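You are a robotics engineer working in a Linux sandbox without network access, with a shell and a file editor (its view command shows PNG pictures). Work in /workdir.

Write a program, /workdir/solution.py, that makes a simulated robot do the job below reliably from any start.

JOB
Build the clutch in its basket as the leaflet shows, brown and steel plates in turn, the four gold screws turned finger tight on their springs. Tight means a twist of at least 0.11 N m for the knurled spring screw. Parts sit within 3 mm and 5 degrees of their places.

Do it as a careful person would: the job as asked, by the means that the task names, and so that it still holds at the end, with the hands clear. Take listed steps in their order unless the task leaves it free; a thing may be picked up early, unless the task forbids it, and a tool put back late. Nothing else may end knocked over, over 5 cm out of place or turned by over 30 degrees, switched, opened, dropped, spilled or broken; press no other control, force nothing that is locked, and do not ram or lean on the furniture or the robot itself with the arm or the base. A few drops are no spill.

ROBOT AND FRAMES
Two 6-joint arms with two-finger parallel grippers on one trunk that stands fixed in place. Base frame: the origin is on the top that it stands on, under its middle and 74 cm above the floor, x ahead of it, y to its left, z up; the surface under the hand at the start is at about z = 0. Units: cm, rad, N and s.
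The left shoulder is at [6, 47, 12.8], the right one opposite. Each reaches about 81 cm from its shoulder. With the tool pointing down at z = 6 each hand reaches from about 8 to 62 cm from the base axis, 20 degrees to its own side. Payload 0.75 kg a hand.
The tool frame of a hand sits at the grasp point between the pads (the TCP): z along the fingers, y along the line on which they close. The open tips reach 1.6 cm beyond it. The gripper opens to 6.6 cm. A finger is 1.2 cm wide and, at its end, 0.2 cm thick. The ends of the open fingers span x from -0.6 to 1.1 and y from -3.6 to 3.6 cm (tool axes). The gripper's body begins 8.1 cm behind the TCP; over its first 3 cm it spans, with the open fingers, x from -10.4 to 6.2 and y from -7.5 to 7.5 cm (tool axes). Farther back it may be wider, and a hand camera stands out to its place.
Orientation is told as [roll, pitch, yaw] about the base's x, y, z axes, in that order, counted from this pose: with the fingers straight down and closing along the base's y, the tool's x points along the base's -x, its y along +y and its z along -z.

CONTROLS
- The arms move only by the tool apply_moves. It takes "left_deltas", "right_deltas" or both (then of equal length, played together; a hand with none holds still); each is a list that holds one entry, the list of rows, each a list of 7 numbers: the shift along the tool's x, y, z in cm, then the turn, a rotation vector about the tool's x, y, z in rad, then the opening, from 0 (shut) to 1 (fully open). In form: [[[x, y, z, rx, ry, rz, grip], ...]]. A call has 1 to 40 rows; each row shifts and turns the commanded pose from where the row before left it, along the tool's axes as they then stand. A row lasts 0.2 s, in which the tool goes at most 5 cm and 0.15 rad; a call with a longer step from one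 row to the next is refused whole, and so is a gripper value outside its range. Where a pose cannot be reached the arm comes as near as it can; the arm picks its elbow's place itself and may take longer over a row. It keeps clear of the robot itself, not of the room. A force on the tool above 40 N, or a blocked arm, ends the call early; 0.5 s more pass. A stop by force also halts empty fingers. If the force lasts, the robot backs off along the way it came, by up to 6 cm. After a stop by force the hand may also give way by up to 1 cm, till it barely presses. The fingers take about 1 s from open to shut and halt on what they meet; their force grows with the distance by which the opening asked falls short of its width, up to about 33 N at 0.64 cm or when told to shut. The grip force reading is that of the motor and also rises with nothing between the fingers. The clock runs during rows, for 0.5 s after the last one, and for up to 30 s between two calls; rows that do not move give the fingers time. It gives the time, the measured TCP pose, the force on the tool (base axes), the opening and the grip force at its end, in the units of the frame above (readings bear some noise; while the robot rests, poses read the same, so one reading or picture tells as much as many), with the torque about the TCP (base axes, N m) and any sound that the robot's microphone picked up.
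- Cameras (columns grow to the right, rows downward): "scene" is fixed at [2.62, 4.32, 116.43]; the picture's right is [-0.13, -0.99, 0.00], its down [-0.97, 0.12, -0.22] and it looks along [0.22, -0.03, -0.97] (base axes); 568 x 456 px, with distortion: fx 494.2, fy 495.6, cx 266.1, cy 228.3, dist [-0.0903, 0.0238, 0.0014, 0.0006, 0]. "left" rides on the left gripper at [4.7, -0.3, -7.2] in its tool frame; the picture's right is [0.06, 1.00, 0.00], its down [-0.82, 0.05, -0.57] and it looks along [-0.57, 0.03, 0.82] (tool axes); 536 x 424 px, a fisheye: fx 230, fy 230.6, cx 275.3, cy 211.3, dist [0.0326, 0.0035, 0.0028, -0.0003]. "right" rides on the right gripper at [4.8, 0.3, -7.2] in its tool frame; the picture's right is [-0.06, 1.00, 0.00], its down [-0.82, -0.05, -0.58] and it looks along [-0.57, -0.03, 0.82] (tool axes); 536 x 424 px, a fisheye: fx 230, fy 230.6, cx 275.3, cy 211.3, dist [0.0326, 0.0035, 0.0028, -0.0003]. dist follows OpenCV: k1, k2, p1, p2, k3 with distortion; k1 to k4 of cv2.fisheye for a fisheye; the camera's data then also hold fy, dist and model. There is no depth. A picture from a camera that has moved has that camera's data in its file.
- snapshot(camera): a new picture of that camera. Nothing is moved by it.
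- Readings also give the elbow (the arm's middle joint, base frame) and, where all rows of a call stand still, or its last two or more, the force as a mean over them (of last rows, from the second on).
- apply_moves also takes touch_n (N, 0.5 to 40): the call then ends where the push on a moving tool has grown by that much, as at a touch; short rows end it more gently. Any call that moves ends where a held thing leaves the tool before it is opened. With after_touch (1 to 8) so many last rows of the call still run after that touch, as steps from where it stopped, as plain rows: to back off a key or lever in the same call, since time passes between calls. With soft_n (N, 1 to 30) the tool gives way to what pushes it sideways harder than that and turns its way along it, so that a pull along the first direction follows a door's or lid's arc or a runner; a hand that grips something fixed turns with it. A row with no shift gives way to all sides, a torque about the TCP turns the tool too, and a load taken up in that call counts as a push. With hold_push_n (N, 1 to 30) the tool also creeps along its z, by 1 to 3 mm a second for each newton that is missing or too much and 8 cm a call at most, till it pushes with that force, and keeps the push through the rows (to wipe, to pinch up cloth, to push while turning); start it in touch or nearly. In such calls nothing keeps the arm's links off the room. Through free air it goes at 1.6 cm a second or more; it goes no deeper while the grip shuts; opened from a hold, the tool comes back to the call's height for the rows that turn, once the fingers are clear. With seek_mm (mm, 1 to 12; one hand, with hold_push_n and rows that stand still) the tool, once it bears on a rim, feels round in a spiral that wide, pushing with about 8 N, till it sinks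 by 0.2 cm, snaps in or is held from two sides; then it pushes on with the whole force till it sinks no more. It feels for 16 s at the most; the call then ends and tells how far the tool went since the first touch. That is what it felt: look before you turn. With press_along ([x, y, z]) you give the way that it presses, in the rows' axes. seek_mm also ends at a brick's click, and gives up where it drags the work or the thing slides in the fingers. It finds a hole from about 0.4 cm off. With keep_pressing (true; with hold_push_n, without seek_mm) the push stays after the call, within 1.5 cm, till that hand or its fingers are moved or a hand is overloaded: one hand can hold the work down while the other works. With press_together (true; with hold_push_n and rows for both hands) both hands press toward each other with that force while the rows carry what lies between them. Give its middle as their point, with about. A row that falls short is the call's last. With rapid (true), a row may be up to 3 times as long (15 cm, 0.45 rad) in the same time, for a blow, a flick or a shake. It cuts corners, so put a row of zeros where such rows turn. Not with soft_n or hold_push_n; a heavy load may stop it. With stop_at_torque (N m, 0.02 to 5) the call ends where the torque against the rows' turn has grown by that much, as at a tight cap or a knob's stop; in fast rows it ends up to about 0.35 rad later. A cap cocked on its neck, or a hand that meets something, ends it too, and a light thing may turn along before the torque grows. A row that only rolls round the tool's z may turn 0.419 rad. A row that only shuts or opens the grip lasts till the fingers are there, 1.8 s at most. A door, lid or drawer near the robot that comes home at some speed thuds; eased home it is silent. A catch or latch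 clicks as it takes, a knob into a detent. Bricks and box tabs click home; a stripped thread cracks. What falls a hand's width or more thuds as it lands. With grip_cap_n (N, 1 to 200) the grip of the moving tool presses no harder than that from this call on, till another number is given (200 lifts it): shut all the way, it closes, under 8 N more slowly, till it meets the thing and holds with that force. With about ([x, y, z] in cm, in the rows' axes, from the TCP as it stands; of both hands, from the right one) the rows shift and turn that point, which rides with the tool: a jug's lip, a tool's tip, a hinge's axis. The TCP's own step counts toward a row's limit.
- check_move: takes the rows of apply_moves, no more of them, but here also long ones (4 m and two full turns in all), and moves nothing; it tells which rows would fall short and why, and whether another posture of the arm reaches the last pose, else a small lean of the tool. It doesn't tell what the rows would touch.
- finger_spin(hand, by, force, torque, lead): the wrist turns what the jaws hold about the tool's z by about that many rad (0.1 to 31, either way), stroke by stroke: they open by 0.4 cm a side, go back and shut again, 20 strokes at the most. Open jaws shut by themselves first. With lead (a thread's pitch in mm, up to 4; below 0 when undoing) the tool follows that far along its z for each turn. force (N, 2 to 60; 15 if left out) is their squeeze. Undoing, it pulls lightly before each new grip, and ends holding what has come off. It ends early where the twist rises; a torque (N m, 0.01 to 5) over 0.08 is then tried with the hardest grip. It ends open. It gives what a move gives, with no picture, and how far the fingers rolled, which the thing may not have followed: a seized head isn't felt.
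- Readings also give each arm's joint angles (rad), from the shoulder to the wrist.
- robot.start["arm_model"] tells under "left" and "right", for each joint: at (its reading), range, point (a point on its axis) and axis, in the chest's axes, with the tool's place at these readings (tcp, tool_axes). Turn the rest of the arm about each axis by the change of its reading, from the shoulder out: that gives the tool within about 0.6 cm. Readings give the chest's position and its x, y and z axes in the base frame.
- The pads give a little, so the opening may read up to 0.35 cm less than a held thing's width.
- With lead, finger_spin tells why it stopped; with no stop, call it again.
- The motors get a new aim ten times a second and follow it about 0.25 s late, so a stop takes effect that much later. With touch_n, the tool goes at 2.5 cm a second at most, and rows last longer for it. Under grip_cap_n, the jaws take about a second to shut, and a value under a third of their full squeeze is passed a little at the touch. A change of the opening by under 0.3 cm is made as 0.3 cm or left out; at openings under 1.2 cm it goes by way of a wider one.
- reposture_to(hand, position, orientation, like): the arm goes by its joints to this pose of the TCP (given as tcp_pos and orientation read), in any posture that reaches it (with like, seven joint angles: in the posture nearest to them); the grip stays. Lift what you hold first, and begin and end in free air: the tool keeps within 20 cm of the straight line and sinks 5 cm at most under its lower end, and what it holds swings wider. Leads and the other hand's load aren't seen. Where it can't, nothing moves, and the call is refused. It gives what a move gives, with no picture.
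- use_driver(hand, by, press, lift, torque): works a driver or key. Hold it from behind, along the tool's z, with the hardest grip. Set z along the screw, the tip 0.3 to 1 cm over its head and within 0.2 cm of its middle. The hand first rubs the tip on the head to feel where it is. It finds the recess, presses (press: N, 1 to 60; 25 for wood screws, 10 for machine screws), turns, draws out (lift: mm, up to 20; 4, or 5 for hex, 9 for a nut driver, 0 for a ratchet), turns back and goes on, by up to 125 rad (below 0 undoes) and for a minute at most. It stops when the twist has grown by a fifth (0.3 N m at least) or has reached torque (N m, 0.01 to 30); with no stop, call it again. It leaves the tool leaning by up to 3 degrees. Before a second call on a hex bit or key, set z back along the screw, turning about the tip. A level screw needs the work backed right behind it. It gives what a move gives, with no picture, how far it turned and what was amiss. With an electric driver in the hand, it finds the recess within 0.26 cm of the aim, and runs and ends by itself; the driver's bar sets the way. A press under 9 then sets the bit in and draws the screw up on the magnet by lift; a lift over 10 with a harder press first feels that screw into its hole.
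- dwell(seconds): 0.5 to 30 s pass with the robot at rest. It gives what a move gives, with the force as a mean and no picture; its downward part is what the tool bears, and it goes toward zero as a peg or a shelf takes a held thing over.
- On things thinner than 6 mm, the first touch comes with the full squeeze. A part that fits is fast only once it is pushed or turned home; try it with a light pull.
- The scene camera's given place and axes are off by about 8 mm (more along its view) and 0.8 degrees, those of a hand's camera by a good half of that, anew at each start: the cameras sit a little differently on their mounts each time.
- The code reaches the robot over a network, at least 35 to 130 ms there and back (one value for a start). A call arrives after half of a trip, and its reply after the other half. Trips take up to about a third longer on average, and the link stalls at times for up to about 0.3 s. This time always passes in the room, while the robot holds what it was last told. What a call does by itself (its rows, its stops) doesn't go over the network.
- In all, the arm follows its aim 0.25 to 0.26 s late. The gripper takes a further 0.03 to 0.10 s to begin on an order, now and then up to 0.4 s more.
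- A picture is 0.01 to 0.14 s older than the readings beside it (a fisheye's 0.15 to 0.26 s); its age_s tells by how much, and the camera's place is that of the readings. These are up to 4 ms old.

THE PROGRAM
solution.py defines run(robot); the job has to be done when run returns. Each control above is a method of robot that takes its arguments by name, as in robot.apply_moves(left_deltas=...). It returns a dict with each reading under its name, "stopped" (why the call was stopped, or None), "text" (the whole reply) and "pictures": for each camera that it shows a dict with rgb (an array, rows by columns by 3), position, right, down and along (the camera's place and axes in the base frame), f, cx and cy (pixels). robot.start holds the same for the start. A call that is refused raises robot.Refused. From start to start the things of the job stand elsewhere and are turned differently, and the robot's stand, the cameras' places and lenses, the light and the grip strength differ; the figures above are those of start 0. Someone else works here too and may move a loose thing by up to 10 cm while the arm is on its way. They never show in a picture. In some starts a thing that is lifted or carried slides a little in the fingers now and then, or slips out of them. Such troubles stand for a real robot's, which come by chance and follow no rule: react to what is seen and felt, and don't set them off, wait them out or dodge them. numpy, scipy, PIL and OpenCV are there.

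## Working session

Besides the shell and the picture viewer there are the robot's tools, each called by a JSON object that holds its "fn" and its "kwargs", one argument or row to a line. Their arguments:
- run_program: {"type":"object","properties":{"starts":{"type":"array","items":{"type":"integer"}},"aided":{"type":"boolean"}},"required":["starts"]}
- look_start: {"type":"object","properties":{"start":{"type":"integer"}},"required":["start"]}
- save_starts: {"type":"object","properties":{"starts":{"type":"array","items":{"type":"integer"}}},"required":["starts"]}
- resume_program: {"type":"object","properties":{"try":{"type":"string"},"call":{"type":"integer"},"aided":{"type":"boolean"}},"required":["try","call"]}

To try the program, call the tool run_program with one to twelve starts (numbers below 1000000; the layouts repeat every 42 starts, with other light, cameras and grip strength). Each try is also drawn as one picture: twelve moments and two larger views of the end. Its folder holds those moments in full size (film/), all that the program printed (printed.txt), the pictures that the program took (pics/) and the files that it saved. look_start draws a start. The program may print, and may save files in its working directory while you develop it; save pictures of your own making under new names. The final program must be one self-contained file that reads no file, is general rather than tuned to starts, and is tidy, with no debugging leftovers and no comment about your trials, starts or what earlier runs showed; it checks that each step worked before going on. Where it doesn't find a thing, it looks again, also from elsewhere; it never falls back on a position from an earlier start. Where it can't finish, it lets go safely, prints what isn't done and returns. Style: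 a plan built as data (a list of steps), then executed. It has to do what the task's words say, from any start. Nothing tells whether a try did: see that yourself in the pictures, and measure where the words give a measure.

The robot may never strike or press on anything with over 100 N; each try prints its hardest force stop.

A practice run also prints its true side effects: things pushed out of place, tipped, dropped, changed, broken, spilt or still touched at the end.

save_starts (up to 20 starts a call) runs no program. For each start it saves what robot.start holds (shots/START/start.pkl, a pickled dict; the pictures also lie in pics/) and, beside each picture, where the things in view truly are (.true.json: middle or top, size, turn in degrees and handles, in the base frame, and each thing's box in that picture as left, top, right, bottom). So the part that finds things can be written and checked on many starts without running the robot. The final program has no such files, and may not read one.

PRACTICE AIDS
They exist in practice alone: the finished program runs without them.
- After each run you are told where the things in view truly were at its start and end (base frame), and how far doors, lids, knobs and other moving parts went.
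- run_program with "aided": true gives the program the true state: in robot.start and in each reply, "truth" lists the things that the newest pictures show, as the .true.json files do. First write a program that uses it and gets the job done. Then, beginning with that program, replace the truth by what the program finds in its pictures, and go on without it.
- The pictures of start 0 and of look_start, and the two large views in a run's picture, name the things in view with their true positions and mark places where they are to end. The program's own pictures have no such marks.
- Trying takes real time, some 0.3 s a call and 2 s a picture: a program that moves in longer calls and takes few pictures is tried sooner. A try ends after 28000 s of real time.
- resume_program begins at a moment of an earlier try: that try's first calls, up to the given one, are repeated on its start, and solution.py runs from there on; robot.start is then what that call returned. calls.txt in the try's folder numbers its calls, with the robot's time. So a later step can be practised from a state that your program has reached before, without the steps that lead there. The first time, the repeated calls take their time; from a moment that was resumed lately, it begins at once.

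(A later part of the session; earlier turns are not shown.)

```bash
cd /workdir; cat src/50_world.py src/55_lookout.py src/60_planning.py src/90_plan.py
```

```text
# ---------------------------------------------------------------- what is on the table, and ways between it

class World:
    def __init__(self, arms):
        self.clutch = None
        self.fixtures = [Thing(MAST, np.eye(4))] + [Thing(ARM_FOOT, shift(*arm.shoulder[:2], 0)) for arm in arms]
        self.forbidden, self.built, self.loose = [], [], []

    @property
    def standing(self):
        return ([self.clutch] if self.clutch else []) + self.fixtures + self.built

    @property
    def things(self):
        return self.standing + self.loose

    def besides(self, thing):
        return [other for other in self.things if other is not thing]

    def keep_out(self, height, behind):
        """Until the table has been looked over, count it as covered to a height, and as high as the leaflet from some x on."""
        covered = Shape(Block((0, 0, 0), (100, 100, height)), Block((behind + 50, 0, 0), (50, 100, LEAFLET.TOP)))
        self.forbidden = [Thing(OFF_LIMITS, np.eye(4)), Thing(covered, np.eye(4))]

    def gaps(self, balls, skip=None, extra=()):
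        """The balls' distances from the table (first row) and from each thing that is near."""
        rows = [balls.centres[:, 2] - balls.radii]
        for thing in (*self.things, *self.forbidden, *extra):
            near = np.linalg.norm(balls.centres - thing.pose[:3, 3], axis=1) - balls.radii < thing.shape.size + 4
            if thing is not skip and near.any():
                rows.append(np.full(len(near), 4.0))
                rows[-1][near] = thing.distance(balls.centres[near]) - balls.radii[near]
        return np.array(rows)


class Rig:
    """Both arms, moving through the room without touching anything."""
    CRUISE = 13.0

    def __init__(self, robot):
        self.robot = robot
        self.arms = [Arm(robot, side) for side in ("right", "left")]
        self.world = World(self.arms)

    def other(self, arm):
        return self.arms[arm is self.arms[0]]

    def other_body(self, arm):
        other = self.other(arm)
        return Thing(Shape(other.hull(other.angles)), np.eye(4))

    def room_at(self, arm, postures):
        hulls = [arm.hull(angles) for angles in postures]
        balls = Balls(np.vstack([hull.centres for hull in hulls]), np.concatenate([hull.radii for hull in hulls]))
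        return self.world.gaps(balls, extra=[self.other_body(arm)]).min(0).reshape(len(hulls), -1).min(1)

    @staticmethod
    def raised(arm, pose, by):
        """A pose higher up, drawn in toward the shoulder as far as the arm needs it."""
        inward = -rot(arm.bearing(pose[:3, 3]) * Z) @ X
        poses = (frame(at=by * Z + back * inward) @ pose for back in np.arange(0, 16, 0.5))
        return next((pose for pose in poses if arm.solve(pose) is not None), None)

    def ways(self, arm, goal):
        """Ways to a posture, the plainest first."""
        def above(angles):
            pose = self.raised(arm, arm.tool_at(angles), max(2.0, self.CRUISE - np.min(arm.hull(angles).centres[:, 2])))
            return [] if pose is None else [arm.solve(pose)]

        def drawn_in(angles, height):
            bearing = arm.bearing(arm.tool_at(angles)[:3, 3])
            home = arm.solve(frame(hand_axes(bearing), arm.shoulder * [1, 1, 0] + rot(bearing * Z) @ [27, 0, height]))
            return [] if home is None else [np.r_[home[:5], angles[5]]]

        leave, arrive = above(arm.angles), above(goal)
        yield from ([goal], leave + [goal], arrive + [goal], leave + arrive + [goal])
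        for height in (24, 16, 30):
            for first, last in (([], []), (leave, []), ([], arrive), (leave, arrive)):
                yield first + drawn_in(arm.angles, height) + drawn_in(goal, height) + last + [goal]

    def travel(self, arm, pose):
        goal = arm.solve(pose)
        if goal is None:
            raise Trouble(f"the {arm.side} arm cannot reach a pose")
        best, best_lack = None, 1.5
        for way in self.ways(arm, goal):
            stops = [arm.angles, *way]
            postures = np.vstack([np.linspace(a, b, 2 + int(np.linalg.norm((b - a) * LEVERS) / 2)) for a, b in zip(stops, stops[1:])])
            gone = np.r_[0, np.cumsum(np.linalg.norm(np.diff(postures, axis=0) * LEVERS, axis=1))]
            room = self.room_at(arm, postures)
            wanted = np.minimum(2.8, np.minimum(room[0] + 0.15 * gone, room[-1] + 0.15 * (gone[-1] - gone)) - 0.2)
            lack = np.max(wanted - room)
            if lack < best_lack and room.min() > min(0.3, room[0] - 0.1):
                best, best_lack = way, lack
            if best_lack <= 0:
                break
        if best is None:
            raise Trouble(f"the {arm.side} arm finds no free way")
        arm.follow(best, 3.0 if arm.load else 4.0)

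    def park(self, arm):
        outward = np.sign(arm.shoulder[1]) * 0.1
        pose = frame(hand_axes(outward), arm.shoulder * [1, 1, 0] + rot(outward * Z) @ [20, 0, 24])
        if arm.miss(pose, TIP) > 4:
            self.travel(arm, pose)

    def rise(self, arm, by):
        """Lift the hand straight up, as far as that goes, and on inward."""
        start = arm.tool
        straight = [height for height in np.arange(by, 0.4, -0.5) if arm.solve(shift(0, 0, height) @ start) is not None]
        if straight:
            arm.move(shift(0, 0, straight[0]) @ start, 0.2, 1, 1.2)
        slanting = self.raised(arm, start, by)
        if (not straight or straight[0] < by - 0.1) and slanting is not None:
            arm.move(slanting, 0.2, 1, 1.2)
# ---------------------------------------------------------------- looking about

class Lookout(Rig):
    """Finds out where the arms truly are and what lies where."""

    def __init__(self, robot):
        super().__init__(robot)
        self.dice, self.setbacks = np.random.default_rng(0), 0

    def noise(self):
        """Added to costs, so that after a setback another way is tried."""
        return 0.7 * min(self.setbacks, 4) * self.dice.random()

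    def use(self, arm):
        self.park(self.other(arm))

    def free_postures(self, arm, poses, room):
        postures = [arm.solve(pose) for pose in poses if arm.strain(pose) < 2.5]
        return [angles for angles, gap in zip(postures, self.room_at(arm, postures)) if gap > room] if postures else []

    def look_from(self, arm, angles):
        self.travel(arm, arm.tool_at(angles))
        return arm.look()

    def first_views(self):
        yield [arm.view_from(self.robot.start["pictures"][arm.side]) for arm in self.arms]
        for arm in self.arms:
            self.use(arm)
            for place in lattice((32, 24), np.sign(arm.shoulder[1]) * np.array([0, -10, 12]), [0]).reshape(-1, 3):
                poses = [arm.look_pose(place, arm.bearing(place), slant, 34) for slant in (0.3, 0.5, 0.7)]
                yield [self.look_from(arm, angles) for angles in self.free_postures(arm, poses, 2)[:1]]

    def find_the_clutch(self):
        self.world.keep_out(11, 48)
        for views in self.first_views():
            fits = [fit for view in views for fit in find_clutch(view)]
            if fits:
                pose = max(fits, key=lambda fit: fit.support).pose
                self.world.clutch = Thing(CLUTCH, shift(*pose[:2, 3], 0) @ yawed(heading(pose)))
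                self.world.keep_out(8, pose[0, 3] + 20)
                return
        raise Trouble("the clutch basket is nowhere to be seen")

    def calibrate(self, arm, clutch_known):
        """Look at the clutch from all sides, and learn the arm's errors from where it appears."""
        clutch = self.world.clutch
        middle = carry(clutch.pose, 3 * Z)
        poses = [arm.look_pose(middle, arm.bearing(middle) + turn, slant, distance, aside) for slant in (0.2, 0.45, 0, 0.75, -0.3)
                 for turn in both_ways(0.8, 1.6, 2.5) for distance in (28, 24) for aside in both_ways(0.3)]
        postures = self.free_postures(arm, poses, 4.5)
        views, sightings = [], []
        for angles in varied(postures, 8) + varied(postures[1::2], 8):
            view = self.look_from(arm, angles)
            fit = fit_clutch_roughly(view, clutch.pose)
            if fit.support > 0.68 and fit.count > 200 and abs(difference(clutch.pose, fit.pose)[5]) < 0.4:
                views.append(view)
                sightings.append(Sighting.of(view, fit))
                clutch.pose, misfit = calibrate(arm, sightings, clutch.pose, clutch_known)
                if len(sightings) >= 8 and misfit < 1.5:
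                    break
        else:
            if len(sightings) < 5 or misfit > 3:
                raise Trouble(f"the {arm.side} camera does not show the clutch well enough")
        for view in views:
            view.pose = arm.tool_at(view.angles) @ arm.mount
        arm.white = white_balance(views, clutch)
        if not clutch_known:
            clutch.pose = max((clutch.pose, clutch.pose @ yawed(np.pi / 2)),
                              key=lambda pose: fit_edges(views, outline_of(CLUTCH), pose, [0.1] * 3 + [0.005] * 3, (2, 1.5)).support)

    def survey(self, arm):
        """Pictures that show the arm's part of the table, each place from several sides."""
        cells = lattice(np.arange(1, 72, 3), np.arange(-63, 64, 3), [1]).reshape(-1, 3)
        own, foreign = (np.hypot(*(cells - each.shoulder)[:, :2].T) for each in (arm, self.other(arm)))
        cells = cells[(own > 11) & (own < 70) & (own < foreign + 8)]
        inward = -np.sign(arm.shoulder[1])
        poses = [frame(hand_axes(inward * bearing + turn, slant), arm.shoulder * [1, 1, 0] + rot(inward * bearing * Z) @ [reach, 0, height])
                 for bearing in np.arange(-0.7, 1.5, 0.3) for reach, height in ((18, 22), (28, 22), (38, 22), (47, 19), (42, 32))
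                 for turn in both_ways(0.9, 1.8) for slant in (0.15, 0.5)]
        postures = self.free_postures(arm, poses, 3)
        eye, worth = arm.look(), []
        for angles in postures:
            eye.pose = arm.tool_at(angles) @ arm.mount
            distance = np.linalg.norm(cells - eye.eye, axis=1)
            worth.append(eye.sees(cells) * ramp(distance, 52, 32) * ramp(eye.eye[2] / distance, 0.45, 0.7))
        lack, chosen = np.full(len(cells), 2.6), []
        while len(chosen) < 11:
            gains = np.minimum(worth, lack) @ lack
            gains[chosen] = 0
            if gains.max() < 0.04 * len(cells):
                break
            chosen.append(int(gains.argmax()))
            lack = np.maximum(lack - worth[chosen[-1]], 0)
        return [self.look_from(arm, angles) for angles in varied([postures[k] for k in chosen], len(chosen))]

    def close_views(self, thing, arm=None, count=2):
        """Pictures of a thing from close by and from different sides."""
        arm = arm or min(self.arms, key=lambda arm: arm.range_to(thing.core))
        self.use(arm)
        near = 17 if isinstance(thing.shape, SmallPart) else 23
        options = []
        for turn, slant, farther in lattice(np.linspace(-np.pi, np.pi, 12, endpoint=False), (0.15, 0.4, 0.65, 0.9), (0, 4, 9)).reshape(-1, 3):
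            pose = arm.look_pose(thing.core, arm.bearing(thing.core) + turn, slant, near + farther)
            cost = arm.strain(pose) + 0.2 * farther + 2 * abs(slant - 0.4) + 0.2 * abs(turn) + self.noise()
            if np.isfinite(cost):
                options.append((cost, arm.solve(pose), (pose @ arm.mount)[:3, 3]))
        rooms = self.room_at(arm, [angles for _, angles, _ in options]) if options else []
        options = [(cost + 6 * np.mean(~unhidden(eye, thing.rims, self.world.besides(thing))), angles, unit(eye - thing.core))
                   for (cost, angles, eye), room in zip(options, rooms) if room > 2.5]
        views = []
        while options and len(views) < count:
            _, angles, side = min(options, key=lambda option: option[0])
            views.append(self.look_from(arm, angles))
            options = [(cost + 12 * max(0, 0.6 - np.linalg.norm(other - side)), later, other) for cost, later, other in options if later is not angles]
        if not views:
            raise Trouble(f"the {thing.shape.name} cannot be looked at")
        return views
# ---------------------------------------------------------------- choosing grips and routes

APPROACH, LET_GO, HOVER, OVER_ALL = 3.5, 0.7, 0.5, 11.2


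@dataclass(eq=False)
class Insert:
    """Put a part in: its origin's place in the clutch, the height at which it meets its guide, heights to let go at."""
    name: str
    part: Part
    seat: tuple
    entry: float
    releases: tuple
    play: float
    slant: float = 0.95

    def at(self, z):
        return shift(*self.seat[:2], z)

    @property
    def over(self):
        return OVER_ALL - self.part.lowest(np.eye(4))


@dataclass
class Take:
    arm: Arm
    grip: Grip
    pose: np.ndarray
    opening: float


def cheapest(options, surcharge, most=np.inf):
    """Of (cost, choice) pairs, the best once surcharge(choice), a costly (cost, result), is added."""
    best = (np.inf, None)
    for count, (cost, choice) in enumerate(sorted(options, key=lambda option: option[0])):
        if cost + 0.25 >= best[0] or count >= most:
            break
        more, result = surcharge(choice)
        if cost + more < best[0]:
            best = (cost + more, result)
    return best


def slope(tool):
    return np.pi - lean(tool)


def backed(tool, by):
    return tool @ shift(0, 0, -by)


class Planner(Lookout):
    """Each method gives the cost of the best way and that way; the cost is infinite where there is none."""

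    def crowding(self, arm, tool, opening, skip=None, on_table=False, wanted=0.6):
        """What it costs that the hand comes near to things."""
        angles = arm.solve(tool)
        if angles is None:
            return np.inf
        balls = (fingers(opening) + HAND_BODY).moved(tool) + Balls.at(arm.linkage.forearm(angles), 5.5).moved(arm.foot)
        gaps = self.world.gaps(balls, skip).min(1)[int(on_table):]
        return np.inf if gaps.min() < wanted / 15 else 3 * np.sum(ramp(gaps, wanted, 0) ** 2)

    def awkwardness(self, arm, tool, steepest=1.0):
        return arm.strain(tool) + 2 * slope(tool) ** 2 + self.noise() if slope(tool) < steepest else np.inf

    def placing(self, arm, step, grip_pose, width):
        """The turn of the part in its seat, and the height at which to let go."""
        def tool(turn, z):
            return self.world.clutch.pose @ step.at(z) @ turn @ grip_pose

        def surcharge(turn):
            way_down = arm.strain(tool(turn, step.over)) / 3 + self.crowding(arm, tool(turn, step.entry + 1.5), width)
            heights = [(way_down + 0.7 * k, z) for k, z in enumerate(step.releases)]
            return cheapest(heights, lambda z: (self.crowding(arm, tool(turn, z), width + LET_GO), (turn, z)))

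        return cheapest([(self.awkwardness(arm, tool(turn, step.entry), step.slant), turn) for turn in step.part.symmetries], surcharge)

    def taking(self, thing, onward):
        """How to pick a thing up; onward(arm, grip) is the cost of what is to follow."""
        onward = cache(onward)

        def surcharge(take):
            tool = thing.pose @ take.pose

            def nearness(opening):
                costs = (self.crowding(take.arm, backed(tool, back), opening, thing, take.grip.on_table) / (1 + back) for back in (0, 1.2, APPROACH))
                return sum(costs), replace(take, opening=opening)

            if take.grip.on_table and carry(tool, TIP)[2] > 0.25:
                return np.inf, None
            cost, best = cheapest([(cost, take.grip.width + gap) for cost, gap in ((0, 1.6), (0.8, 1.0), (3, 0.6))], nearness)
            return (cost + onward(take.arm, take.grip) if best else cost), best

        arms = [arm for arm in self.arms if arm.range_to(thing.core) < 80]
        takes = [Take(arm, grip, turn @ grip.pose, 0) for arm in arms for grip in thing.shape.grips for turn in thing.shape.symmetries]
        return cheapest([(take.grip.cost + self.awkwardness(take.arm, thing.pose @ take.pose), take) for take in takes], surcharge)

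    def final_grips(self, arm, step):
        """The best grips with which an arm can put the part in."""
        grips = sorted((grip for grip in step.part.grips if grip.upper), key=lambda grip: grip.cost)
        costs = ((grip.cost + self.placing(arm, step, grip.pose, grip.width)[0], grip) for grip in grips)
        return sorted(islice((entry for entry in costs if entry[0] < np.inf), 5), key=lambda entry: entry[0])[:2]

    def meeting(self, giver, grip_pose, width, final_grips):
        """Where the giver is to hold out the part, and how the other arm takes it."""
        taker, holding = self.other(giver), (fingers(width + 1) + HAND_BODY).moved(grip_pose)
        takes = []
        for (cost, grip), turn in product(final_grips, np.arange(8) * np.pi / 4):
            pose = yawed(turn + np.arctan2(-grip_pose[0, 1], grip_pose[1, 1])) @ grip.pose
            hand = fingers(grip.width + 1.8) + HAND_BODY
            gap = min(np.min(holding.distance(hand.moved(backed(pose, back)).centres) - hand.radii) for back in (0, 2))
            if gap > 0.3:
                takes.append((cost + 2 * ramp(gap, 1.0, 0.3), Take(taker, grip, pose, grip.width + 1.8)))

        def room(arm, tool, opening):
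            return self.crowding(arm, tool, opening, wanted=6) + self.crowding(arm, backed(tool, 6), opening, wanted=6)

        def surcharge(pose):
            cost, take = cheapest([(cost + taker.strain(pose @ take.pose), take) for cost, take in takes],
                                  lambda take: (room(taker, pose @ take.pose, take.opening), take), 3)
            return cost + room(giver, pose @ grip_pose, width) if take else cost, (pose, take)

        toward = np.sign(taker.shoulder[1]) * np.pi / 2
        turns = [rot((toward + turn) * Z) @ rot((np.pi / 2 - rise) * Y) @ rot(roll * Z)
                 for turn in both_ways(0.4, 0.8) for rise in (0, 0.5, 1.0) for roll in np.arange(8) * np.pi / 4] if takes else []
        poses = [frame(turn, place) for turn in turns for place in lattice((20, 30, 40), (-10, 0, 10), (17, 24)).reshape(-1, 3)]
        least = min((cost for cost, _ in takes), default=0)
        cost, way = cheapest([(giver.strain(pose @ grip_pose) + 0.06 * pose[2, 3] + (apart(pose, self.world.clutch.pose) < 8) + least + self.noise(), pose)
                              for pose in poses], surcharge, 150)
        return cost - least, way

    def direct(self, step, thing):
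        return self.taking(thing, lambda arm, grip: self.placing(arm, step, grip.pose, grip.width)[0] if grip.upper else np.inf)

    def hand_to_hand(self, step, thing):
        if not isinstance(thing.shape, SmallPart):
            return np.inf, None
        final_grips = {arm: self.final_grips(self.other(arm), step) for arm in self.arms}
        onward = {arm: min((cost for cost, _ in grips), default=np.inf) for arm, grips in final_grips.items()}
        return self.taking(thing, lambda arm, grip: np.inf if grip.upper else onward[arm])

    def layings(self, arm, part, grip_pose, width, skip=None):
        """Free places on the table for a held part, the handiest for both arms first."""
        spots = lattice(np.arange(9, 54, 3), np.arange(-42, 43, 3), [0.8]).reshape(-1, 3)
        free = self.world.gaps(Balls.at(spots, part.solids[0].radius + 2), skip)[1:].min(0)
        options = []
        for rank, stance in enumerate(part.stances):
            posture = min((frame(rot(stance * Y)) @ turn for turn in part.symmetries), key=lambda posture: slope(posture @ grip_pose))
            posture = frame(at=-carry(posture, part.core) * [1, 1, 0] - part.lowest(posture) * Z) @ posture
            if slope(posture @ grip_pose) < 0.95:
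                options += [(0.15 * max(each.range_to(spot) for each in self.arms) + 3 * rank + ramp(room, 2, 0) + self.noise(), spot, posture)
                            for spot, room in zip(spots, free) if room > 0]
        used = []
        for _, spot, posture in sorted(options, key=lambda option: option[0]):
            if all(np.linalg.norm(spot - earlier) > 5 for earlier in used):
                poses = [shift(*spot[:2], 0) @ yawed(turn) @ posture for turn in np.arange(12) * np.pi / 6]
                cost, pose = cheapest([(self.awkwardness(arm, pose @ grip_pose), pose) for pose in poses], lambda pose: (
                    sum(self.crowding(arm, backed(shift(0, 0, 0.2) @ pose @ grip_pose, back), width + 1.4, skip, True, 1.5) for back in (0, APPROACH)), pose))
                if cost < 8:
                    used.append(spot)
                    yield pose

    def laying(self, arm, step, grip_pose, width, skip=None):
        """A place on the table from which the part can go on to its seat."""
        for pose in islice(self.layings(arm, step.part, grip_pose, width, skip), 6):
            thing = Thing(step.part, pose)
            if self.direct(step, thing)[0] < 16 or self.hand_to_hand(step, thing)[0] < 16:
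                return pose
        return None

    def by_the_table(self, step, thing):
        return self.taking(thing, lambda arm, grip: np.inf if self.laying(arm, step, grip.pose, grip.width, thing) is None else 0.0)

    def route(self, step, thing):
        """The cost, the kind of route and how to pick the thing up."""
        best = (np.inf, None, None)
        for kind, toll in ((self.direct, 0), (self.hand_to_hand, 8), (self.by_the_table, 14)):
            if toll + 2 < best[0]:
                cost, take = kind(step, thing)
                best = min(best, (cost + toll, kind, take), key=lambda way: way[0])
        return best
# ---------------------------------------------------------------- the plan

RING_RELEASES = (6.5, 6.9, 7.2)
PLAN = [
    Insert("first brown plate", BROWN, (0, 0, 4.7), BASKET_TOP, RING_RELEASES, 0.1),
    Insert("first steel plate", STEEL, (0, 0, 5.0), BASKET_TOP, RING_RELEASES, 0.1),
    Insert("second brown plate", BROWN, (0, 0, 5.2), BASKET_TOP, RING_RELEASES, 0.1),
    Insert("second steel plate", STEEL, (0, 0, 5.5), BASKET_TOP, RING_RELEASES, 0.1),
    Insert("third brown plate", BROWN, (0, 0, 5.7), BASKET_TOP, RING_RELEASES, 0.1),
    Insert("lifter", LIFTER, (0, 0, 4.6), SHAFT_TOP, (4.9, 5.2), 0.06),
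    Insert("pressure plate", PRESSURE_PLATE, (0, 0, 6.0), POST_TOP, (6.3, 7.0, 7.6), 0.07),
    *(Insert(f"spring {k}", SPRING, (*post, 6.85), POST_TOP, (7.3, 7.8), 0.07) for k, post in enumerate(POSTS, 1)),
    *(Insert(f"screw {k}", SCREW, (*post, 9.88), POST_TOP + 1.1, (9.88,), 0.06, 0.5) for k, post in enumerate(POSTS, 1))]
```

```bash
cd /workdir; for f in lib.py build.py rec.py xbase.py xexp.py xs.py t.py t2.py tplan.py truth.py x5.py x6.py x7.py; do echo "#### $f"; cat dev/$f; done
```

```text
#### lib.py
import glob,pickle,sys,json,time
sys.path.insert(0,'/workdir/dev')
from view import mont,ld
for _f in sorted(glob.glob('/workdir/src/*.py')): exec(compile(open(_f).read(),_f,'exec'),globals())
np.set_printoptions(precision=3,suppress=True,linewidth=160)
def read_tool(r,h): return frame(Rotation.from_euler('xyz',r[h+'_orientation']).as_matrix()@np.diag([-1.,1,-1]),r[h+'_tcp_pos'])
def read_cam(p): return frame(squared_up(np.array([p['right'],p['down'],p['along']]).T),p['position'])
def overlay(v,pts,sc=3,pad=12,gam=.8,cols=((0,255,0),(255,0,255),(0,255,255),(255,255,0))):
    im=cv2.resize((255*np.clip(v.rgb[:,:,::-1]/255.,0,1)**gam).astype(np.uint8),None,fx=sc,fy=sc,interpolation=cv2.INTER_CUBIC)
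    if not isinstance(pts,list): pts=[pts]
    al=[]
    for k,P in enumerate(pts):
        if not len(P): continue
        uv=v.project(P);al.append(uv)
        for p in (uv+.5)*sc-.5: cv2.circle(im,tuple(np.round(p).astype(int)),1,cols[k%len(cols)],-1)
    if pad is None or not al: return im[::-1,::-1]
    uv=np.vstack(al);a=np.maximum((uv.min(0)-pad)*sc,0).astype(int);b=((uv.max(0)+pad)*sc).astype(int)
    return im[a[1]:b[1],a[0]:b[0]][::-1,::-1]
def unpack(r):
    if isinstance(r,str): return r
    r=dict(r)
    if r.get('pictures'): r['pictures']={k:{**p,'rgb':cv2.imdecode(p['rgb'],-1)} for k,p in r['pictures'].items()}
    return r
class EndOfReplay(BaseException): pass
class Replay:
    class Refused(Exception): pass
    def __init__(s,d,stop=None):
        d=sorted(glob.glob(f'/workdir/runs/{d}*'))[0] if '/' not in d else d
        st,s.log=ld(d+'/rec.pkl'); s.start=unpack(st); s.i=0; s.stop=stop; s.truth=s.start.get('truth'); s.t=0; s.dir=d
    def __getattr__(s,name):
        def call(**kw):
            if s.i>=len(s.log) or s.i==s.stop: raise EndOfReplay()
            n,k,r=s.log[s.i]
            if n!=name or (k.keys()!=kw.keys()) or k.get('camera')!=kw.get('camera'): raise EndOfReplay(f'diverged at {s.i}: {n} vs {name}')
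            s.i+=1
            if isinstance(r,str): raise s.Refused(r)
            s.t=r.get('t',s.t)
            if r.get('truth'): s.truth=r['truth']
            return unpack(r)
        return call
def bgr(v,gam=.8): return (255*np.clip(v.rgb[::-1,::-1,::-1]/255.,0,1)**gam).astype(np.uint8)
def load_views(d):
    out={}
    for k,x in ld(sorted(glob.glob(f'/workdir/runs/{d}*'))[0]+'/views.pkl').items():
        v=View.__new__(View);v.__dict__.update(x);v.layers={};v.rgb=v.rgb.astype(np.float32);v.clear=v.clear.astype(np.float32);out[k]=v
    return out
def ortho(v,x0,x1,y0,y1,z,res=.05,gam=.8):
    g=np.stack(np.meshgrid(np.arange(x1,x0,-res),np.arange(y1,y0,-res),[z],indexing='ij'),-1)[:,:,0]
    im=v.sample(v.rgb,v.project(g),cv2.INTER_CUBIC);return (255*np.clip(im[:,:,::-1]/255.,0,1)**gam).astype(np.uint8)
#### build.py
import sys,glob
parts=[open(f).read().strip('\n') for f in sorted(glob.glob('/workdir/src/*.py'))]
args=sys.argv[1:]
if args!=['final']:
    parts+=[open(f'/workdir/dev/{a}.py').read() for a in args]+[open('/workdir/dev/rec.py').read()]
open('/workdir/solution.py','w').write('\n\n\n'.join(parts)+'\n')
compile(open('/workdir/solution.py').read(),'solution','exec')
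#### rec.py
# ---- dev recorder
import pickle as _pk, time as _time
class Recorder:
    def __init__(s,robot):
        s._r=robot; s.start=robot.start; s.Refused=robot.Refused; s.log=[]; s.truth=robot.start.get('truth'); s.t=0
    @staticmethod
    def pack(r):
        r=dict(r)
        if r.get('pictures'):
            r['pictures']={k:{**p,'rgb':cv2.imencode('.png',p['rgb'])[1]} for k,p in r['pictures'].items()}
        return r
    def __getattr__(s,name):
        def call(**kw):
            try: r=getattr(s._r,name)(**kw)
            except s.Refused as e:
                s.log.append((name,kw,str(e))); raise
            s.log.append((name,kw,s.pack(r))); s.t=r.get('t',s.t)
            if r.get('truth'): s.truth=r['truth']
            return r
        return call
    def save(s): _pk.dump((s.pack(s.start),s.log),open('rec.pkl','wb'))
_run=run
def run(robot):
    global REC
    np.set_printoptions(precision=2,suppress=True,linewidth=170)
    REC=r=Recorder(robot)
    try: _run(r)
    finally: r.save(); print('calls',len(r.log),'pics',sum(l[0]=='snapshot' for l in r.log),'cpu',round(_time.process_time()))
#### xbase.py
import pickle
VIEWS={}
def keep(name,v): VIEWS[name]=v; return v
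def dump():
    pickle.dump({k:dict(v.__dict__,rgb=v.rgb.astype(np.float16),clear=v.clear>0,layers={}) for k,v in VIEWS.items()},open('views.pkl','wb'))
def truth_to_world(robot,clutch):
    br=[t['centre'] for t in robot.start['truth'] if 'brown' in t['name']]
    return clutch@shift(-min(t[0] for t in br)-4.5,19-min(t[1] for t in br),0)
class _P(pickle.Pickler):
    def persistent_id(s,o):
        if type(o).__name__ in('Recorder','Replay','Fake'): return ('robot',)
        if isinstance(o,type) and globals().get(o.__name__) is o and o.__module__==Arm.__module__: return ('g',o.__name__)
        if isinstance(o,Shape):
            for k,v in globals().items():
                if v is o: return ('g',k)
def save_state(name,obj):
    with open(name,'wb') as f: _P(f).dump(obj)
def load_state(name,robot):
    class U(pickle.Unpickler):
        def persistent_load(s,p): return robot if p[0]=='robot' else globals()[p[1]]
    return U(open(name,'rb')).load()
#### xexp.py
KIND={'brown':BROWN,'steel':STEEL,'press':PRESSURE_PLATE,'clutc':LIFTER,'green':SPRING,'knurl':SCREW}
HEIGHT={BROWN:.3,STEEL:.2,PRESSURE_PLATE:2.6,LIFTER:3.4,SPRING:2.4,SCREW:.25}
def truths(kind,T=None): return [t for t in (T or REC.truth) if KIND.get(t['name'][:5]) is kind]
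def tpose(t,W):
    k=KIND[t['name'][:5]];c=np.array(t['centre'],float)
    R=rot(np.radians(t['yaw'])*Z)@rot(np.radians(t['tilt'])*X)
    return W@frame(R,c)@shift(0,0,-HEIGHT[k]/2)
def six(d): return f"{d[:3]*10} mm {np.degrees(d[3:])} deg"
#### xs.py
def run(robot):
    L=Lookout(robot);out={}
    for a in L.arms: a.feel_friction()
    L.find_the_clutch()
    arms=sorted(L.arms,key=lambda a:a.range_to(L.world.clutch.pose[:3,3]))
    for k,a in enumerate(arms):
        L.use(a);n=len(REC.log);L.calibrate(a,k>0)
        for j,v in enumerate(L.survey(a)): keep(f'{a.side}{j}',v).truth=REC.truth
    dump();save_state('end.pkl',L)
    import json;T={}
    for c in['scene','left','right']:
        for t in json.load(open(f'/workdir/shots/{START(robot)}/pics/000_{c}.true.json'))['things']: T[t['name'],tuple(t['centre'])]=t
    T=list(T.values())
    br=[t['centre'] for t in T if 'brown' in t['name']];c=L.world.clutch.pose;c=c@yawed(wrapped(heading(c),np.pi/2)-heading(c))
    W=c@shift(-min(t[0] for t in br)-4.5,19-min(t[1] for t in br),0)
    lf=[t for t in T if t['name']=='leaflet'][0]
    L.world.forbidden=L.world.forbidden[:1];L.world.fixtures.append(Thing(LEAFLET,W@shift(*lf['centre'][:2],0)@yawed(wrapped(np.radians(lf['yaw']),np.pi/2))@shift(-9.65,0,0)))
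    L.world.loose=[Thing(KIND[t['name'][:5]],tpose(t,W)) for t in T if t['name'][:5] in KIND]
    for k,t in enumerate(sorted(L.world.loose,key=lambda t:t.pose[1,3])):
        if t.shape in(STEEL,SCREW,LIFTER) or k%3==0:
            for j,v in enumerate(L.close_views(t)): keep(f'close{k}_{t.shape.name}_{j}',v).guess=t.pose;v.truth=REC.truth
    dump();save_state('end.pkl',L)
def START(robot):
    import os;return int(os.getcwd().split('start')[-1].split('/')[0])%42
#### t.py
from lib import *
from truth import things
exec(open('xbase.py').read());exec(open('xexp.py').read())
for d in sys.argv[1:]:
    dd=glob.glob(f'/workdir/runs/{d}*')[0];V=load_views(d);S=[v for k,v in V.items() if not k.startswith('close')];L=load_state(dd+'/end.pkl',None)
    T=things(int(dd.split('start')[1])%42);br=[t['centre'] for t in T if 'brown' in t['name']];c=L.world.clutch.pose;c=c@yawed(wrapped(heading(c),np.pi/2)-heading(c))
    W=c@shift(-min(t[0] for t in br)-4.5,19-min(t[1] for t in br),0)
    t=time.time();C=[Chart(S,(0,-64),(74,64),z) for z in(1.3,.3,2.2)];oth=[L.world.clutch]+L.world.fixtures[:3]
    for sh,ch in((LEAFLET,C[1]),(REST,C[0]),(RACK,C[2])): f=find_fixtures(S,sh,ch,oth);oth=oth+f;print(type(sh).__name__,len(f))
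    for p,n in((PRESSURE_PLATE,1),(BROWN,3),(STEEL,2),(SPRING,4),(SCREW,4),(LIFTER,1)):
        F=find_parts(S,p,C,oth,n);oth=oth+F
        for t_ in truths(p,T):
            P=tpose(t_,W);mid=carry(P,HEIGHT[p]/2*Z);f=min(F,key=lambda f:np.linalg.norm(f.core-mid),default=None)
            if f: print(p.name,mid,'err',carry(f.pose,HEIGHT[p]/2*Z)-mid,'tilt',t_['tilt'],round(np.degrees(lean(f.pose))),'yaw',round(np.degrees(wrapped(heading(f.pose)-heading(P)+np.pi/2,2*np.pi/(p.folds or 1)))) if p.folds else '')
    print(time.time()-t)
#### t2.py
from lib import *
from truth import things
exec(open('xbase.py').read());exec(open('xexp.py').read())
ims=[]
for d in sys.argv[1:]:
    dd=glob.glob(f'/workdir/runs/{d}*')[0];V=load_views(d);L=load_state(dd+'/end.pkl',None)
    for k in [k for k in V if k.startswith('close') and k.endswith('_0')]:
        vs=[V[k],V[k[:-1]+'1']];p=[p for p in KIND.values() if p.name in k][0];P=vs[0].guess;t=time.time()
        pose,sc=locate(vs,p,frame(at=carry(P,p.core)+[.4,-.3,.2]-p.core),[L.world.clutch]);m=HEIGHT[p]/2*Z
        f=fit_edges(vs,outline_of(p,[L.world.clutch]),pose,[.1]*3+[.05]*3,(1.5,))
        print(k[:-2],round(sc,2),round(f.support,2),'err',carry(pose,m)-carry(P,m),'tilt',round(np.degrees(lean(P))),round(np.degrees(lean(pose)),1),'low',round(p.lowest(pose),2),'yaw',round(np.degrees(wrapped(heading(pose)-heading(P)+np.pi/2,2*np.pi/p.folds))) if p.folds else '',round(time.time()-t,1))
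        if not p.folds:
          for v in vs: ims.append(cv2.resize(overlay(v,[carry(pose,e.points) for e,_ in outline_of(p)(v,pose)],5,10),(210,210)))
mont(ims,8)
#### tplan.py
from lib import *
from truth import things
exec(open('xbase.py').read());exec(open('xexp.py').read())
class Fake:
    def __init__(s,st): s.start=st
def setup(s):
    P=Planner(Fake(ld(f'../shots/{s}/start.pkl')));T=things(s);w=P.world
    br=[t['centre'] for t in T if 'brown' in t['name']];O=shift(min(t[0] for t in br)+4.5,min(t[1] for t in br)-19,0)
    w.clutch=Thing(CLUTCH,O);w.forbidden=[Thing(OFF_LIMITS,np.eye(4))]
    lf=[t for t in T if t['name']=='leaflet']
    w.fixtures+=[Thing(REST,O@shift(*p,0)) for p in((-4.5,19),(-4.5,35),(11.5,19),(-4.5,-19),(-4.5,-35))]+[Thing(RACK,O@shift(14.5,-26.8,0))]
    w.fixtures.append(Thing(LEAFLET,(shift(*lf[0]['centre'][:2],0)@yawed(wrapped(np.radians(lf[0]['yaw']),np.pi/2)) if lf else O@shift(34,0,0))@shift(-9.65,0,0)))
    w.loose=[Thing(KIND[t['name'][:5]],tpose(t,np.eye(4))) for t in T if t['name'][:5] in KIND]
    for t in w.loose:
        if t.shape.folds: t.pose=t.pose@yawed(np.pi/2)
    return P
if __name__=='__main__':
  for s in map(int,sys.argv[1:]):
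    P=setup(s);w=P.world;o=[];t0=time.time()
    for step in PLAN:
        c=[t for t in w.loose if t.shape is step.part]
        if not c: o.append('missing');continue
        t=max(c,key=lambda t:-min(a.range_to(t.core) for a in P.arms));cost,kind,take=P.route(step,t)
        o.append(f"{step.part.name[:3]}:"+(f"{kind.__name__[0]}{take.arm.side[0].upper()}{cost:.0f}" if take else f'NONE{np.round(t.core)}'))
        w.loose.remove(t);w.built.append(Thing(step.part,w.clutch.pose@shift(*step.seat)@shift(0,0,-.6*(step.part is SCREW))))
    print(s,w.clutch.pose[:2,3],' '.join(o),round(time.time()-t0),flush=True)
#### truth.py
import json,sys
def things(s):
    out={}
    for c in ['scene','left','right']:
        for t in json.load(open(f'/workdir/shots/{s}/pics/000_{c}.true.json'))['things']:
            out[(t['name'],tuple(t['centre']))]=t
    return list(out.values())
if __name__=='__main__':
  for s in list(range(45))+[84,85]:
    T=things(s)
    print('==',s)
    names=sorted(set(t['name'] for t in T))
    for n in names:
        print('  ',n[:14],' '.join(f"({t['centre'][0]},{t['centre'][1]},{t['centre'][2]} y{t['yaw']:.0f} t{t['tilt']})" for t in T if t['name']==n))
#### x5.py
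def run(robot):
    try: body(robot)
    finally: dump()
def say(a,tag): print(' ',tag,a.reply['stopped'],'|',a.reply['text'][:330].replace('\n',' '))
def tall(kind,W):
    return ' '.join(f"({(W@shift(*t['centre']))[:3,3]} y{t['yaw']:.0f} t{t['tilt']})" for t in truths(kind))
def body(robot):
    arms,clutch,W,T0=load_state('/workdir/runs/012_start0/end.pkl',robot);L,R=arms['left'],arms['right'];kind=SCREW
    sc=sorted(truths(kind,T0),key=lambda t:-t['centre'][1])
    for n,(g,a,t,post) in enumerate([(L,R,sc[0],POSTS[3]),(R,L,sc[1],POSTS[1])]):
        name=f'screw{n}';pose=frame(DOWN,tpose(t,W)[:3,3]);d=1 if g is R else -1
        rel=inverse(pose)@grip_pose(pose[:3,3]+.25*Z,hand_axes(g.bearing(pose[:3,3]),.0 if n else .2))
        held=pick(g,kind,pose,rel,3.0,name)
        rise(g,10)
        best=None
        for M in [(x,y,z) for x in(18,24,42) for y in(-14,-7,0,7,14) for z in(18,24)]:
          for az in d*np.pi/2+np.array([-.6,-.3,0,.3,.6]):
            for roll in np.arange(4)*np.pi/2:
              G=hand_axes(az,np.pi/2)@rot(Z*roll);ax=hand_axes(az,np.pi/2)[:,2];G=turn_onto(G@held[:3,2],ax)@G;G=frame(G,M-G@held[:3,3]);q=g.solve(G)
              if q is None: continue
              for r2 in(np.pi/2,-np.pi/2):
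                A=hand_axes(az+np.pi,np.pi/2)@rot(Z*(r2-roll));p=a.solve(grip_pose(np.array(M)+3*ax,A))
                if p is None: continue
                cost=sum(u[3]**2+.3*u[5]**2+8*max(0,.9-u[4])+8*max(0,u[2]-2.2) for u in(q,p))
                if best is None or cost<best[0]: best=(cost,G,A,M,az,q,p)
        _,want,axes=best[:3];print(best[3:])
        g.swing(g.solve(want));g.move(want,.3,2)
        v=keep(name+'_shown',g.look());f=fitpart(v,kind,g.tool@held,[.1,.1,.1,.02,.02,.02],(4,2,1.5));v.fit=f.pose;print(' shown',six(difference(g.tool@held,f.pose)),f.support,g.angles)
        held=inverse(g.tool)@f.pose;P=g.tool@held
        def take(P,back): return grip_pose(carry(P,(0,0,.45+back)),turn_onto(axes[:,2],-P[:3,2])@axes)
        a.set_opening(3.6);a.swing(a.solve(take(P,6)));a.move(take(P,3),.3,3)
        for back in (.95,0):
            v=keep(name+f'_meet{back}',a.look());f=fitpart(v,kind,P,[.4,.4,.4,.02,.02,.02],(12,8,5,3,2,1.5));v.fit=f.pose
            print(' meet',six(difference(P,f.pose)),f.support,f.spread[:3]*10,a.angles);P=f.pose
            a.move(take(P,back),.1,4,.7);print(' at',six(difference(take(P,back),a.tool)))
        close(a);print(' width',a.opening,a.reply[a.side+'_gripper_force']);held=inverse(a.tool)@P
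        g.set_opening(2.5);g.send([np.zeros(6)]*2);g.move(g.tool@shift(0,0,-4),1,1,1.5)
        v=keep(name+'_taken',a.look());f=fitpart(v,kind,a.tool@held,[.2,.2,.2,.05,.05,.05]);v.fit=f.pose;print(' taken',six(difference(a.tool@held,f.pose)),f.support,f.spread);held=inverse(a.tool)@f.pose
        print(' in hand',held[:3,3],held[:3,2])
        v=keep(name+'_other',g.look());f=fitpart(v,kind,a.tool@held,[.4,.4,.4,.05,.05,.05],(12,8,5,3,2,1.5));v.fit=f.pose;print(' other',six(difference(a.tool@held,f.pose)),f.support)
        g.move(g.tool@shift(0,0,-5),1,1,3);park(g)
        az=np.arctan2(*-post[::-1]);az=a.bearing(clutch[:3,3])+wrapped(az-a.bearing(clutch[:3,3]),np.pi)
        spin=yawed(heading(frame(hand_axes(az))@held))
        place=lambda z:shift(*post,z)@spin
        a.swing(a.solve(frame(hand_axes(az),(20,d*20,20))))
        goto(a,clutch@place(11.2)@inverse(held),12)
        held,c=align(a,kind,held,clutch,place(10.6),name,5)
        descend(a,c@place(10.1)@inverse(held));align(a,kind,held,clutch,place(10.1),name+'d',1);print(' ',tshow(kind,W,clutch))
        seek(a,3,6);align(a,kind,held,clutch,place(10.1),name+'e',1);print(' ',tshow(kind,W,clutch))
        for k in range(3):
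            t0=a.tool;a.note(robot.finger_spin(hand=a.side,by=25,torque=.16,lead=1.0));say(a,'spin');print(six(difference(t0,a.tool)))
            keep(name+f'_spun{k}',a.look());print(' ',tshow(kind,W,clutch),a.opening)
        a.aim=a.angles+a.sag;rise(a,3);a.set_opening(6.6);keep(name+'_end',a.look());print(' END',tshow(kind,W,clutch));park(a)
#### x6.py
def run(robot):
    try: body(robot)
    finally: dump()
def roll(a,by,step=.4,pause=0,**kw):
    n=int(np.ceil(abs(by)/step));st=a.send([np.r_[0,0,0,0,0,by/n]]*n+[np.zeros(6)]*pause,**kw)
    a.aim=a.aim+np.r_[0,0,0,0,0,by*np.sign(a.linkage.axes[5]@a.linkage.rest_tool[:3,2])]
    if st: a.aim=a.angles+a.sag
    return st
def body(robot):
    arms,clutch,W,T0=load_state('/workdir/runs/014_start0/s65.pkl',robot);a=arms['right'];post=POSTS[3]
    def tq(): return np.array(a.reply['right_torque'])
    def tr():
        keep(f'v{len(VIEWS)}',a.look());return tshow(SCREW,W,clutch)
    a.note(robot.dwell(seconds=.5));print(a.angles,a.opening,tr())
    a.set_opening(2.8);a.send([np.zeros(6)]*2);print('released',tr())
    z=9.88
    for k in range(11):
        roll(a,-2.6-a.angles[5]);t_back=tq()
        c=fitclutch(a.look(),clutch).pose
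        ax=turn_onto(a.tool[:3,2],-c[:3,2])@a.tool[:3,:3]
        goal=frame(ax,carry(c,(*post,z+.4)))@shift(-.08,0,-TIP[2]);a.move(goal,.08,5,.7);e=difference(goal,a.tool)[:3]*10
        close(a,20);w=a.opening;T=[];t0=a.tool
        for j in range(4):
            st=roll(a,1.3);T.append((float(tq()[2]),round(float(a.aim[5]-a.angles[5])*1e3)))
        print(k,'err',e,'w',w,a.opening,'back',t_back[2],T,'moved',(a.tool[:3,3]-t0[:3,3])*10,tr(),st,a.reply.get('sound'))
        z=(inverse(clutch)@tpose(min(truths(SCREW),key=lambda t:-t['centre'][2]),W))[2,3]
        a.set_opening(2.6);a.send([np.zeros(6)])
    save_state('end.pkl',(arms,clutch,W,T0))
#### x7.py
def run(robot):
    try: body(robot)
    finally: dump()
def roll(a,by,step=.4,pause=0,**kw):
    n=int(np.ceil(abs(by)/step));q=a.angles[5];st=a.send([np.r_[0,0,0,0,0,by/n]]*n+[np.zeros(6)]*pause,**kw)
    a.aim=a.aim+np.r_[0,0,0,0,0,by]
    if st: a.aim=a.angles+a.sag
    return round(float(np.degrees(a.angles[5]-q))),(st or '')[27:60]
def body(robot):
    arms,clutch,W,T0=load_state('/workdir/runs/015_start0/s120.pkl',robot);a=arms['right'];post=POSTS[3]
    def tq(): return float(a.reply['right_torque'][2])
    def yaw():
        a.look();return max(truths(SCREW),key=lambda t:t['centre'][2])['yaw']
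    a.note(robot.dwell(seconds=.5));z=9.28;c=fitclutch(a.look(),clutch).pose
    def grip(cap,h=.35,x=.32):
        a.set_opening(2.8,grip_cap_n=200);a.send([np.zeros(6)]);roll(a,-.5-a.angles[5])
        ax=turn_onto(a.tool[:3,2],-c[:3,2])@a.tool[:3,:3]
        goal=frame(ax,carry(c,(*post,z+h)))@shift(-x,0,-TIP[2]);a.move(goal,.1,8,.7);close(a,cap)
    a.set_opening(2.8)
    for lim in(.02,.04,.06,.1): print('free',lim,roll(a,.6,.15,stop_at_torque=lim),roll(a,-.6,.15,stop_at_torque=lim))
    for cap,step,h,lim in[(8,.1,.35,5),(16,.1,.35,5),(200,.1,.35,5),(200,.4,.35,5),(200,.03,.35,5),(200,.1,-.2,5),(200,.1,.35,.06),(200,.1,.35,.1),(200,.1,.35,.14),(200,.1,.35,.18),(200,.1,.35,.24)]:
        grip(cap,h);y0=yaw();w=a.opening;t0=a.tool;r=roll(a,1.15,step,stop_at_torque=lim);T=tq();y1=yaw()
        d=difference(a.tool@shift(.32,0,1.2),t0@shift(.32,0,1.2))[:3]*10;w1=a.opening
        grip(200,-.2);roll(a,-np.radians(20-y1)-.05,.1)
        print(cap,step,h,lim,'yaw',y0,y1,'rolled',r,'tq',T,'w',w,w1,'slid',d)
```

```bash
cd /workdir/dev; (OMP_NUM_THREADS=1 OPENBLAS_NUM_THREADS=1 python tplan.py $(seq 1 41) > /tmp/tplan_all.txt 2>&1 &) ; ls src_old; cat x4.py | head -70; cat ../shots/7/pics/000_scene.true.json | head -60
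```

```text
00_geometry.py
10_camera.py
15_colours.py
20_shapes.py
22_parts.py
25_clutch.py
30_arm.py
40_calibration.py
def run(robot):
    try: body(robot)
    finally: dump()
def body(robot):
    arms,clutch,W,T0=load_state('/workdir/runs/010_start0/end.pkl',robot);L,R=arms['left'],arms['right']
    a=R;kind=LIFTER;pose=tpose(truths(kind,T0)[0],W);pose=shift(*pose[:3,3])
    rel=grip_pose((0,0,2.45),hand_axes(np.pi/2,.14))
    held=pick(a,kind,pose,rel,3.2,'lifter')
    goto(a,clutch@shift(0,0,7.5)@inverse(held),13)
    held,c=align(a,kind,held,clutch,shift(0,0,6.2),'lifter')
    descend(a,c@shift(0,0,5.2)@inverse(held));align(a,kind,held,clutch,shift(0,0,5.2),'lifterd',1);print(' ',tshow(kind,W,clutch))
    a.set_opening(a.opening+.7);a.send([np.zeros(6)]*2)
    rise(a,6);a.set_opening(6.6);keep('lifter_end',a.look());print(' END',tshow(kind,W,clutch));park(a)
    a=L;kind=PRESSURE_PLATE;pose=tpose(truths(kind,T0)[0],W);pose=pose@yawed(wrapped(heading(pose),np.pi/2)-heading(pose))
    rel=grip_pose((0,0,1.4),hand_axes(-np.pi/2,.12))
    held=pick(a,kind,pose,rel,4.4,'press')
    goto(a,clutch@shift(0,0,10)@inverse(held),12)
    held,c=align(a,kind,held,clutch,shift(0,0,9.5),'press')
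    descend(a,c@shift(0,0,8.3)@inverse(held));align(a,kind,held,clutch,shift(0,0,8.3),'pressd',1);print(' ',tshow(kind,W,clutch))
    descend(a,c@shift(0,0,6.3)@inverse(held));align(a,kind,held,clutch,shift(0,0,6.3),'presse',1);print(' ',tshow(kind,W,clutch))
    a.set_opening(a.opening+.7);a.send([np.zeros(6)]*2)
    rise(a,5);a.set_opening(6.6);keep('press_end',a.look());print(' END',tshow(kind,W,clutch));park(a)
    kind=SPRING
    for n,t in enumerate(sorted(truths(kind,T0),key=lambda t:t['centre'][1])):
        a=R if n<2 else L
        pose=shift(*tpose(t,W)[:3,3]);post=POSTS[[3,2,0,1][n]];name=f'spring{n}'
        rel=grip_pose((0,0,1.4),hand_axes(a.bearing(pose[:3,3]),.15))
        held=pick(a,kind,pose,rel,3.4,name,15)
        az=np.arctan2(*-post[::-1]);az=a.bearing(clutch[:3,3])+wrapped(az-a.bearing(clutch[:3,3]),np.pi)
        tool=clutch@shift(*post,10)@yawed(az-a.bearing(pose[:3,3]))@inverse(held);turn=yawed(az-a.bearing(pose[:3,3]))
        goto(a,tool,12)
        held,c=align(a,kind,held,clutch,shift(*post,9.5)@turn,name,3)
        descend(a,c@shift(*post,7.6)@turn@inverse(held));align(a,kind,held,clutch,shift(*post,7.6)@turn,name+'d',1);print(' ',tshow(kind,W,clutch))
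        a.set_opening(a.opening+.7);a.send([np.zeros(6)]*2)
        rise(a,3);a.set_opening(6.6);keep(name+'_end',a.look());print(' END',tshow(kind,W,clutch))
        if n%2: park(a)
    save_state('end.pkl',(arms,clutch,W,T0))
{"time_s": 0.0, "things": [{"name": "brown friction plate", "centre": [23.5, 24.0, 1.5], "size": [12.6, 12.6, 0.3], "yaw": -90.0, "tilt": 0, "foot_top_z": [1.3, 1.6], "box": [163, 240, 213, 288]}, {"name": "steel clutch plate", "centre": [23.1, -14.7, 1.4], "size": [11.0, 11.0, 0.2], "yaw": -90.0, "tilt": 0, "foot_top_z": [1.3, 1.5], "box": [319, 227, 361, 268]}, {"name": "brown friction plate", "centre": [23.5, 40.0, 1.5], "size": [12.6, 12.6, 0.3], "yaw": -90.0, "tilt": 0, "foot_top_z": [1.3, 1.6], "box": [101, 250, 151, 295]}, {"name": "steel clutch plate", "centre": [14.7, -31.7, 0.3], "size": [11.0, 11.0, 0.2], "yaw": -86.0, "tilt": 2, "foot_top_z": [0.0, 0.5], "box": [389, 251, 433, 293]}, {"name": "brown friction plate", "centre": [39.5, 24.0, 1.5], "size": [12.6, 12.6, 0.3], "yaw": -90.0, "tilt": 0, "foot_top_z": [1.3, 1.6], "box": [161, 184, 208, 228]}, {"name": "clutch lifter", "centre": [19.0, 9.7, 1.7], "size": [2.2, 2.2, 3.4], "yaw": -174.0, "tilt": 0, "foot_top_z": [0.0, 3.4], "box": [242, 269, 251, 278]}, {"name": "pressure plate", "centre": [49.5, 42.3, 1.3], "size": [11.0, 11.0, 2.6], "yaw": 68.0, "tilt": 0, "foot_top_z": [0.0, 2.6], "box": [95, 164, 135, 201]}, {"name": "green clutch spring", "centre": [37.0, -32.2, 1.2], "size": [1.8, 1.8, 2.4], "yaw": 84.0, "tilt": 0, "foot_top_z": [0.0, 2.4], "box": [392, 186, 400, 196]}, {"name": "green clutch spring", "centre": [43.6, -1.8, 1.2], "size": [1.8, 1.8, 2.4], "yaw": 155.0, "tilt": 0, "foot_top_z": [0.0, 2.4], "box": [276, 177, 283, 187]}, {"name": "green clutch spring", "centre":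 [35.0, -22.0, 1.2], "size": [1.8, 1.8, 2.4], "yaw": -103.0, "tilt": 0, "foot_top_z": [0.0, 2.4], "box": [356, 197, 363, 206]}, {"name": "green clutch spring", "centre": [11.4, -2.4, 1.2], "size": [1.8, 1.8, 2.4], "yaw": 34.0, "tilt": 0, "foot_top_z": [0.0, 2.4], "box": [295, 293, 302, 302]}, {"name": "knurled spring screw", "centre": [40.3, -34.2, 1.4], "size": [1.9, 1.9, 2.4], "yaw": 119.0, "tilt": 161, "foot_top_z": [-0.1, 3.0], "box": [396, 176, 404, 183]}, {"name": "knurled spring screw", "centre": [26.4, -38.0, 1.2], "size": [1.9, 1.9, 2.4], "yaw": 4.0, "tilt": 180, "foot_top_z": [0.0, 2.5], "box": [421, 221, 429, 229]}, {"name": "knurled spring screw", "centre": [37.3, 1.8, 1.3], "size": [1.9, 1.9, 2.4], "yaw": 147.0, "tilt": 178, "foot_top_z": [0.0, 2.5], "box": [265, 201, 272, 208]}, {"name": "knurled spring screw", "centre": [26.4, -15.2, 2.2], "size": [1.9, 1.9, 2.4], "yaw": 94.0, "tilt": 102, "foot_top_z": [0.9, 3.6], "box": [335, 229, 345, 237]}, {"name": "leaflet", "centre": [60.2, 7.5, 13.3], "size": [42.0, 19.3, 26.5], "yaw": -91.0, "tilt": 0, "foot_top_z": [0.0, 26.5], "box": [145, 50, 318, 166]}]}
```

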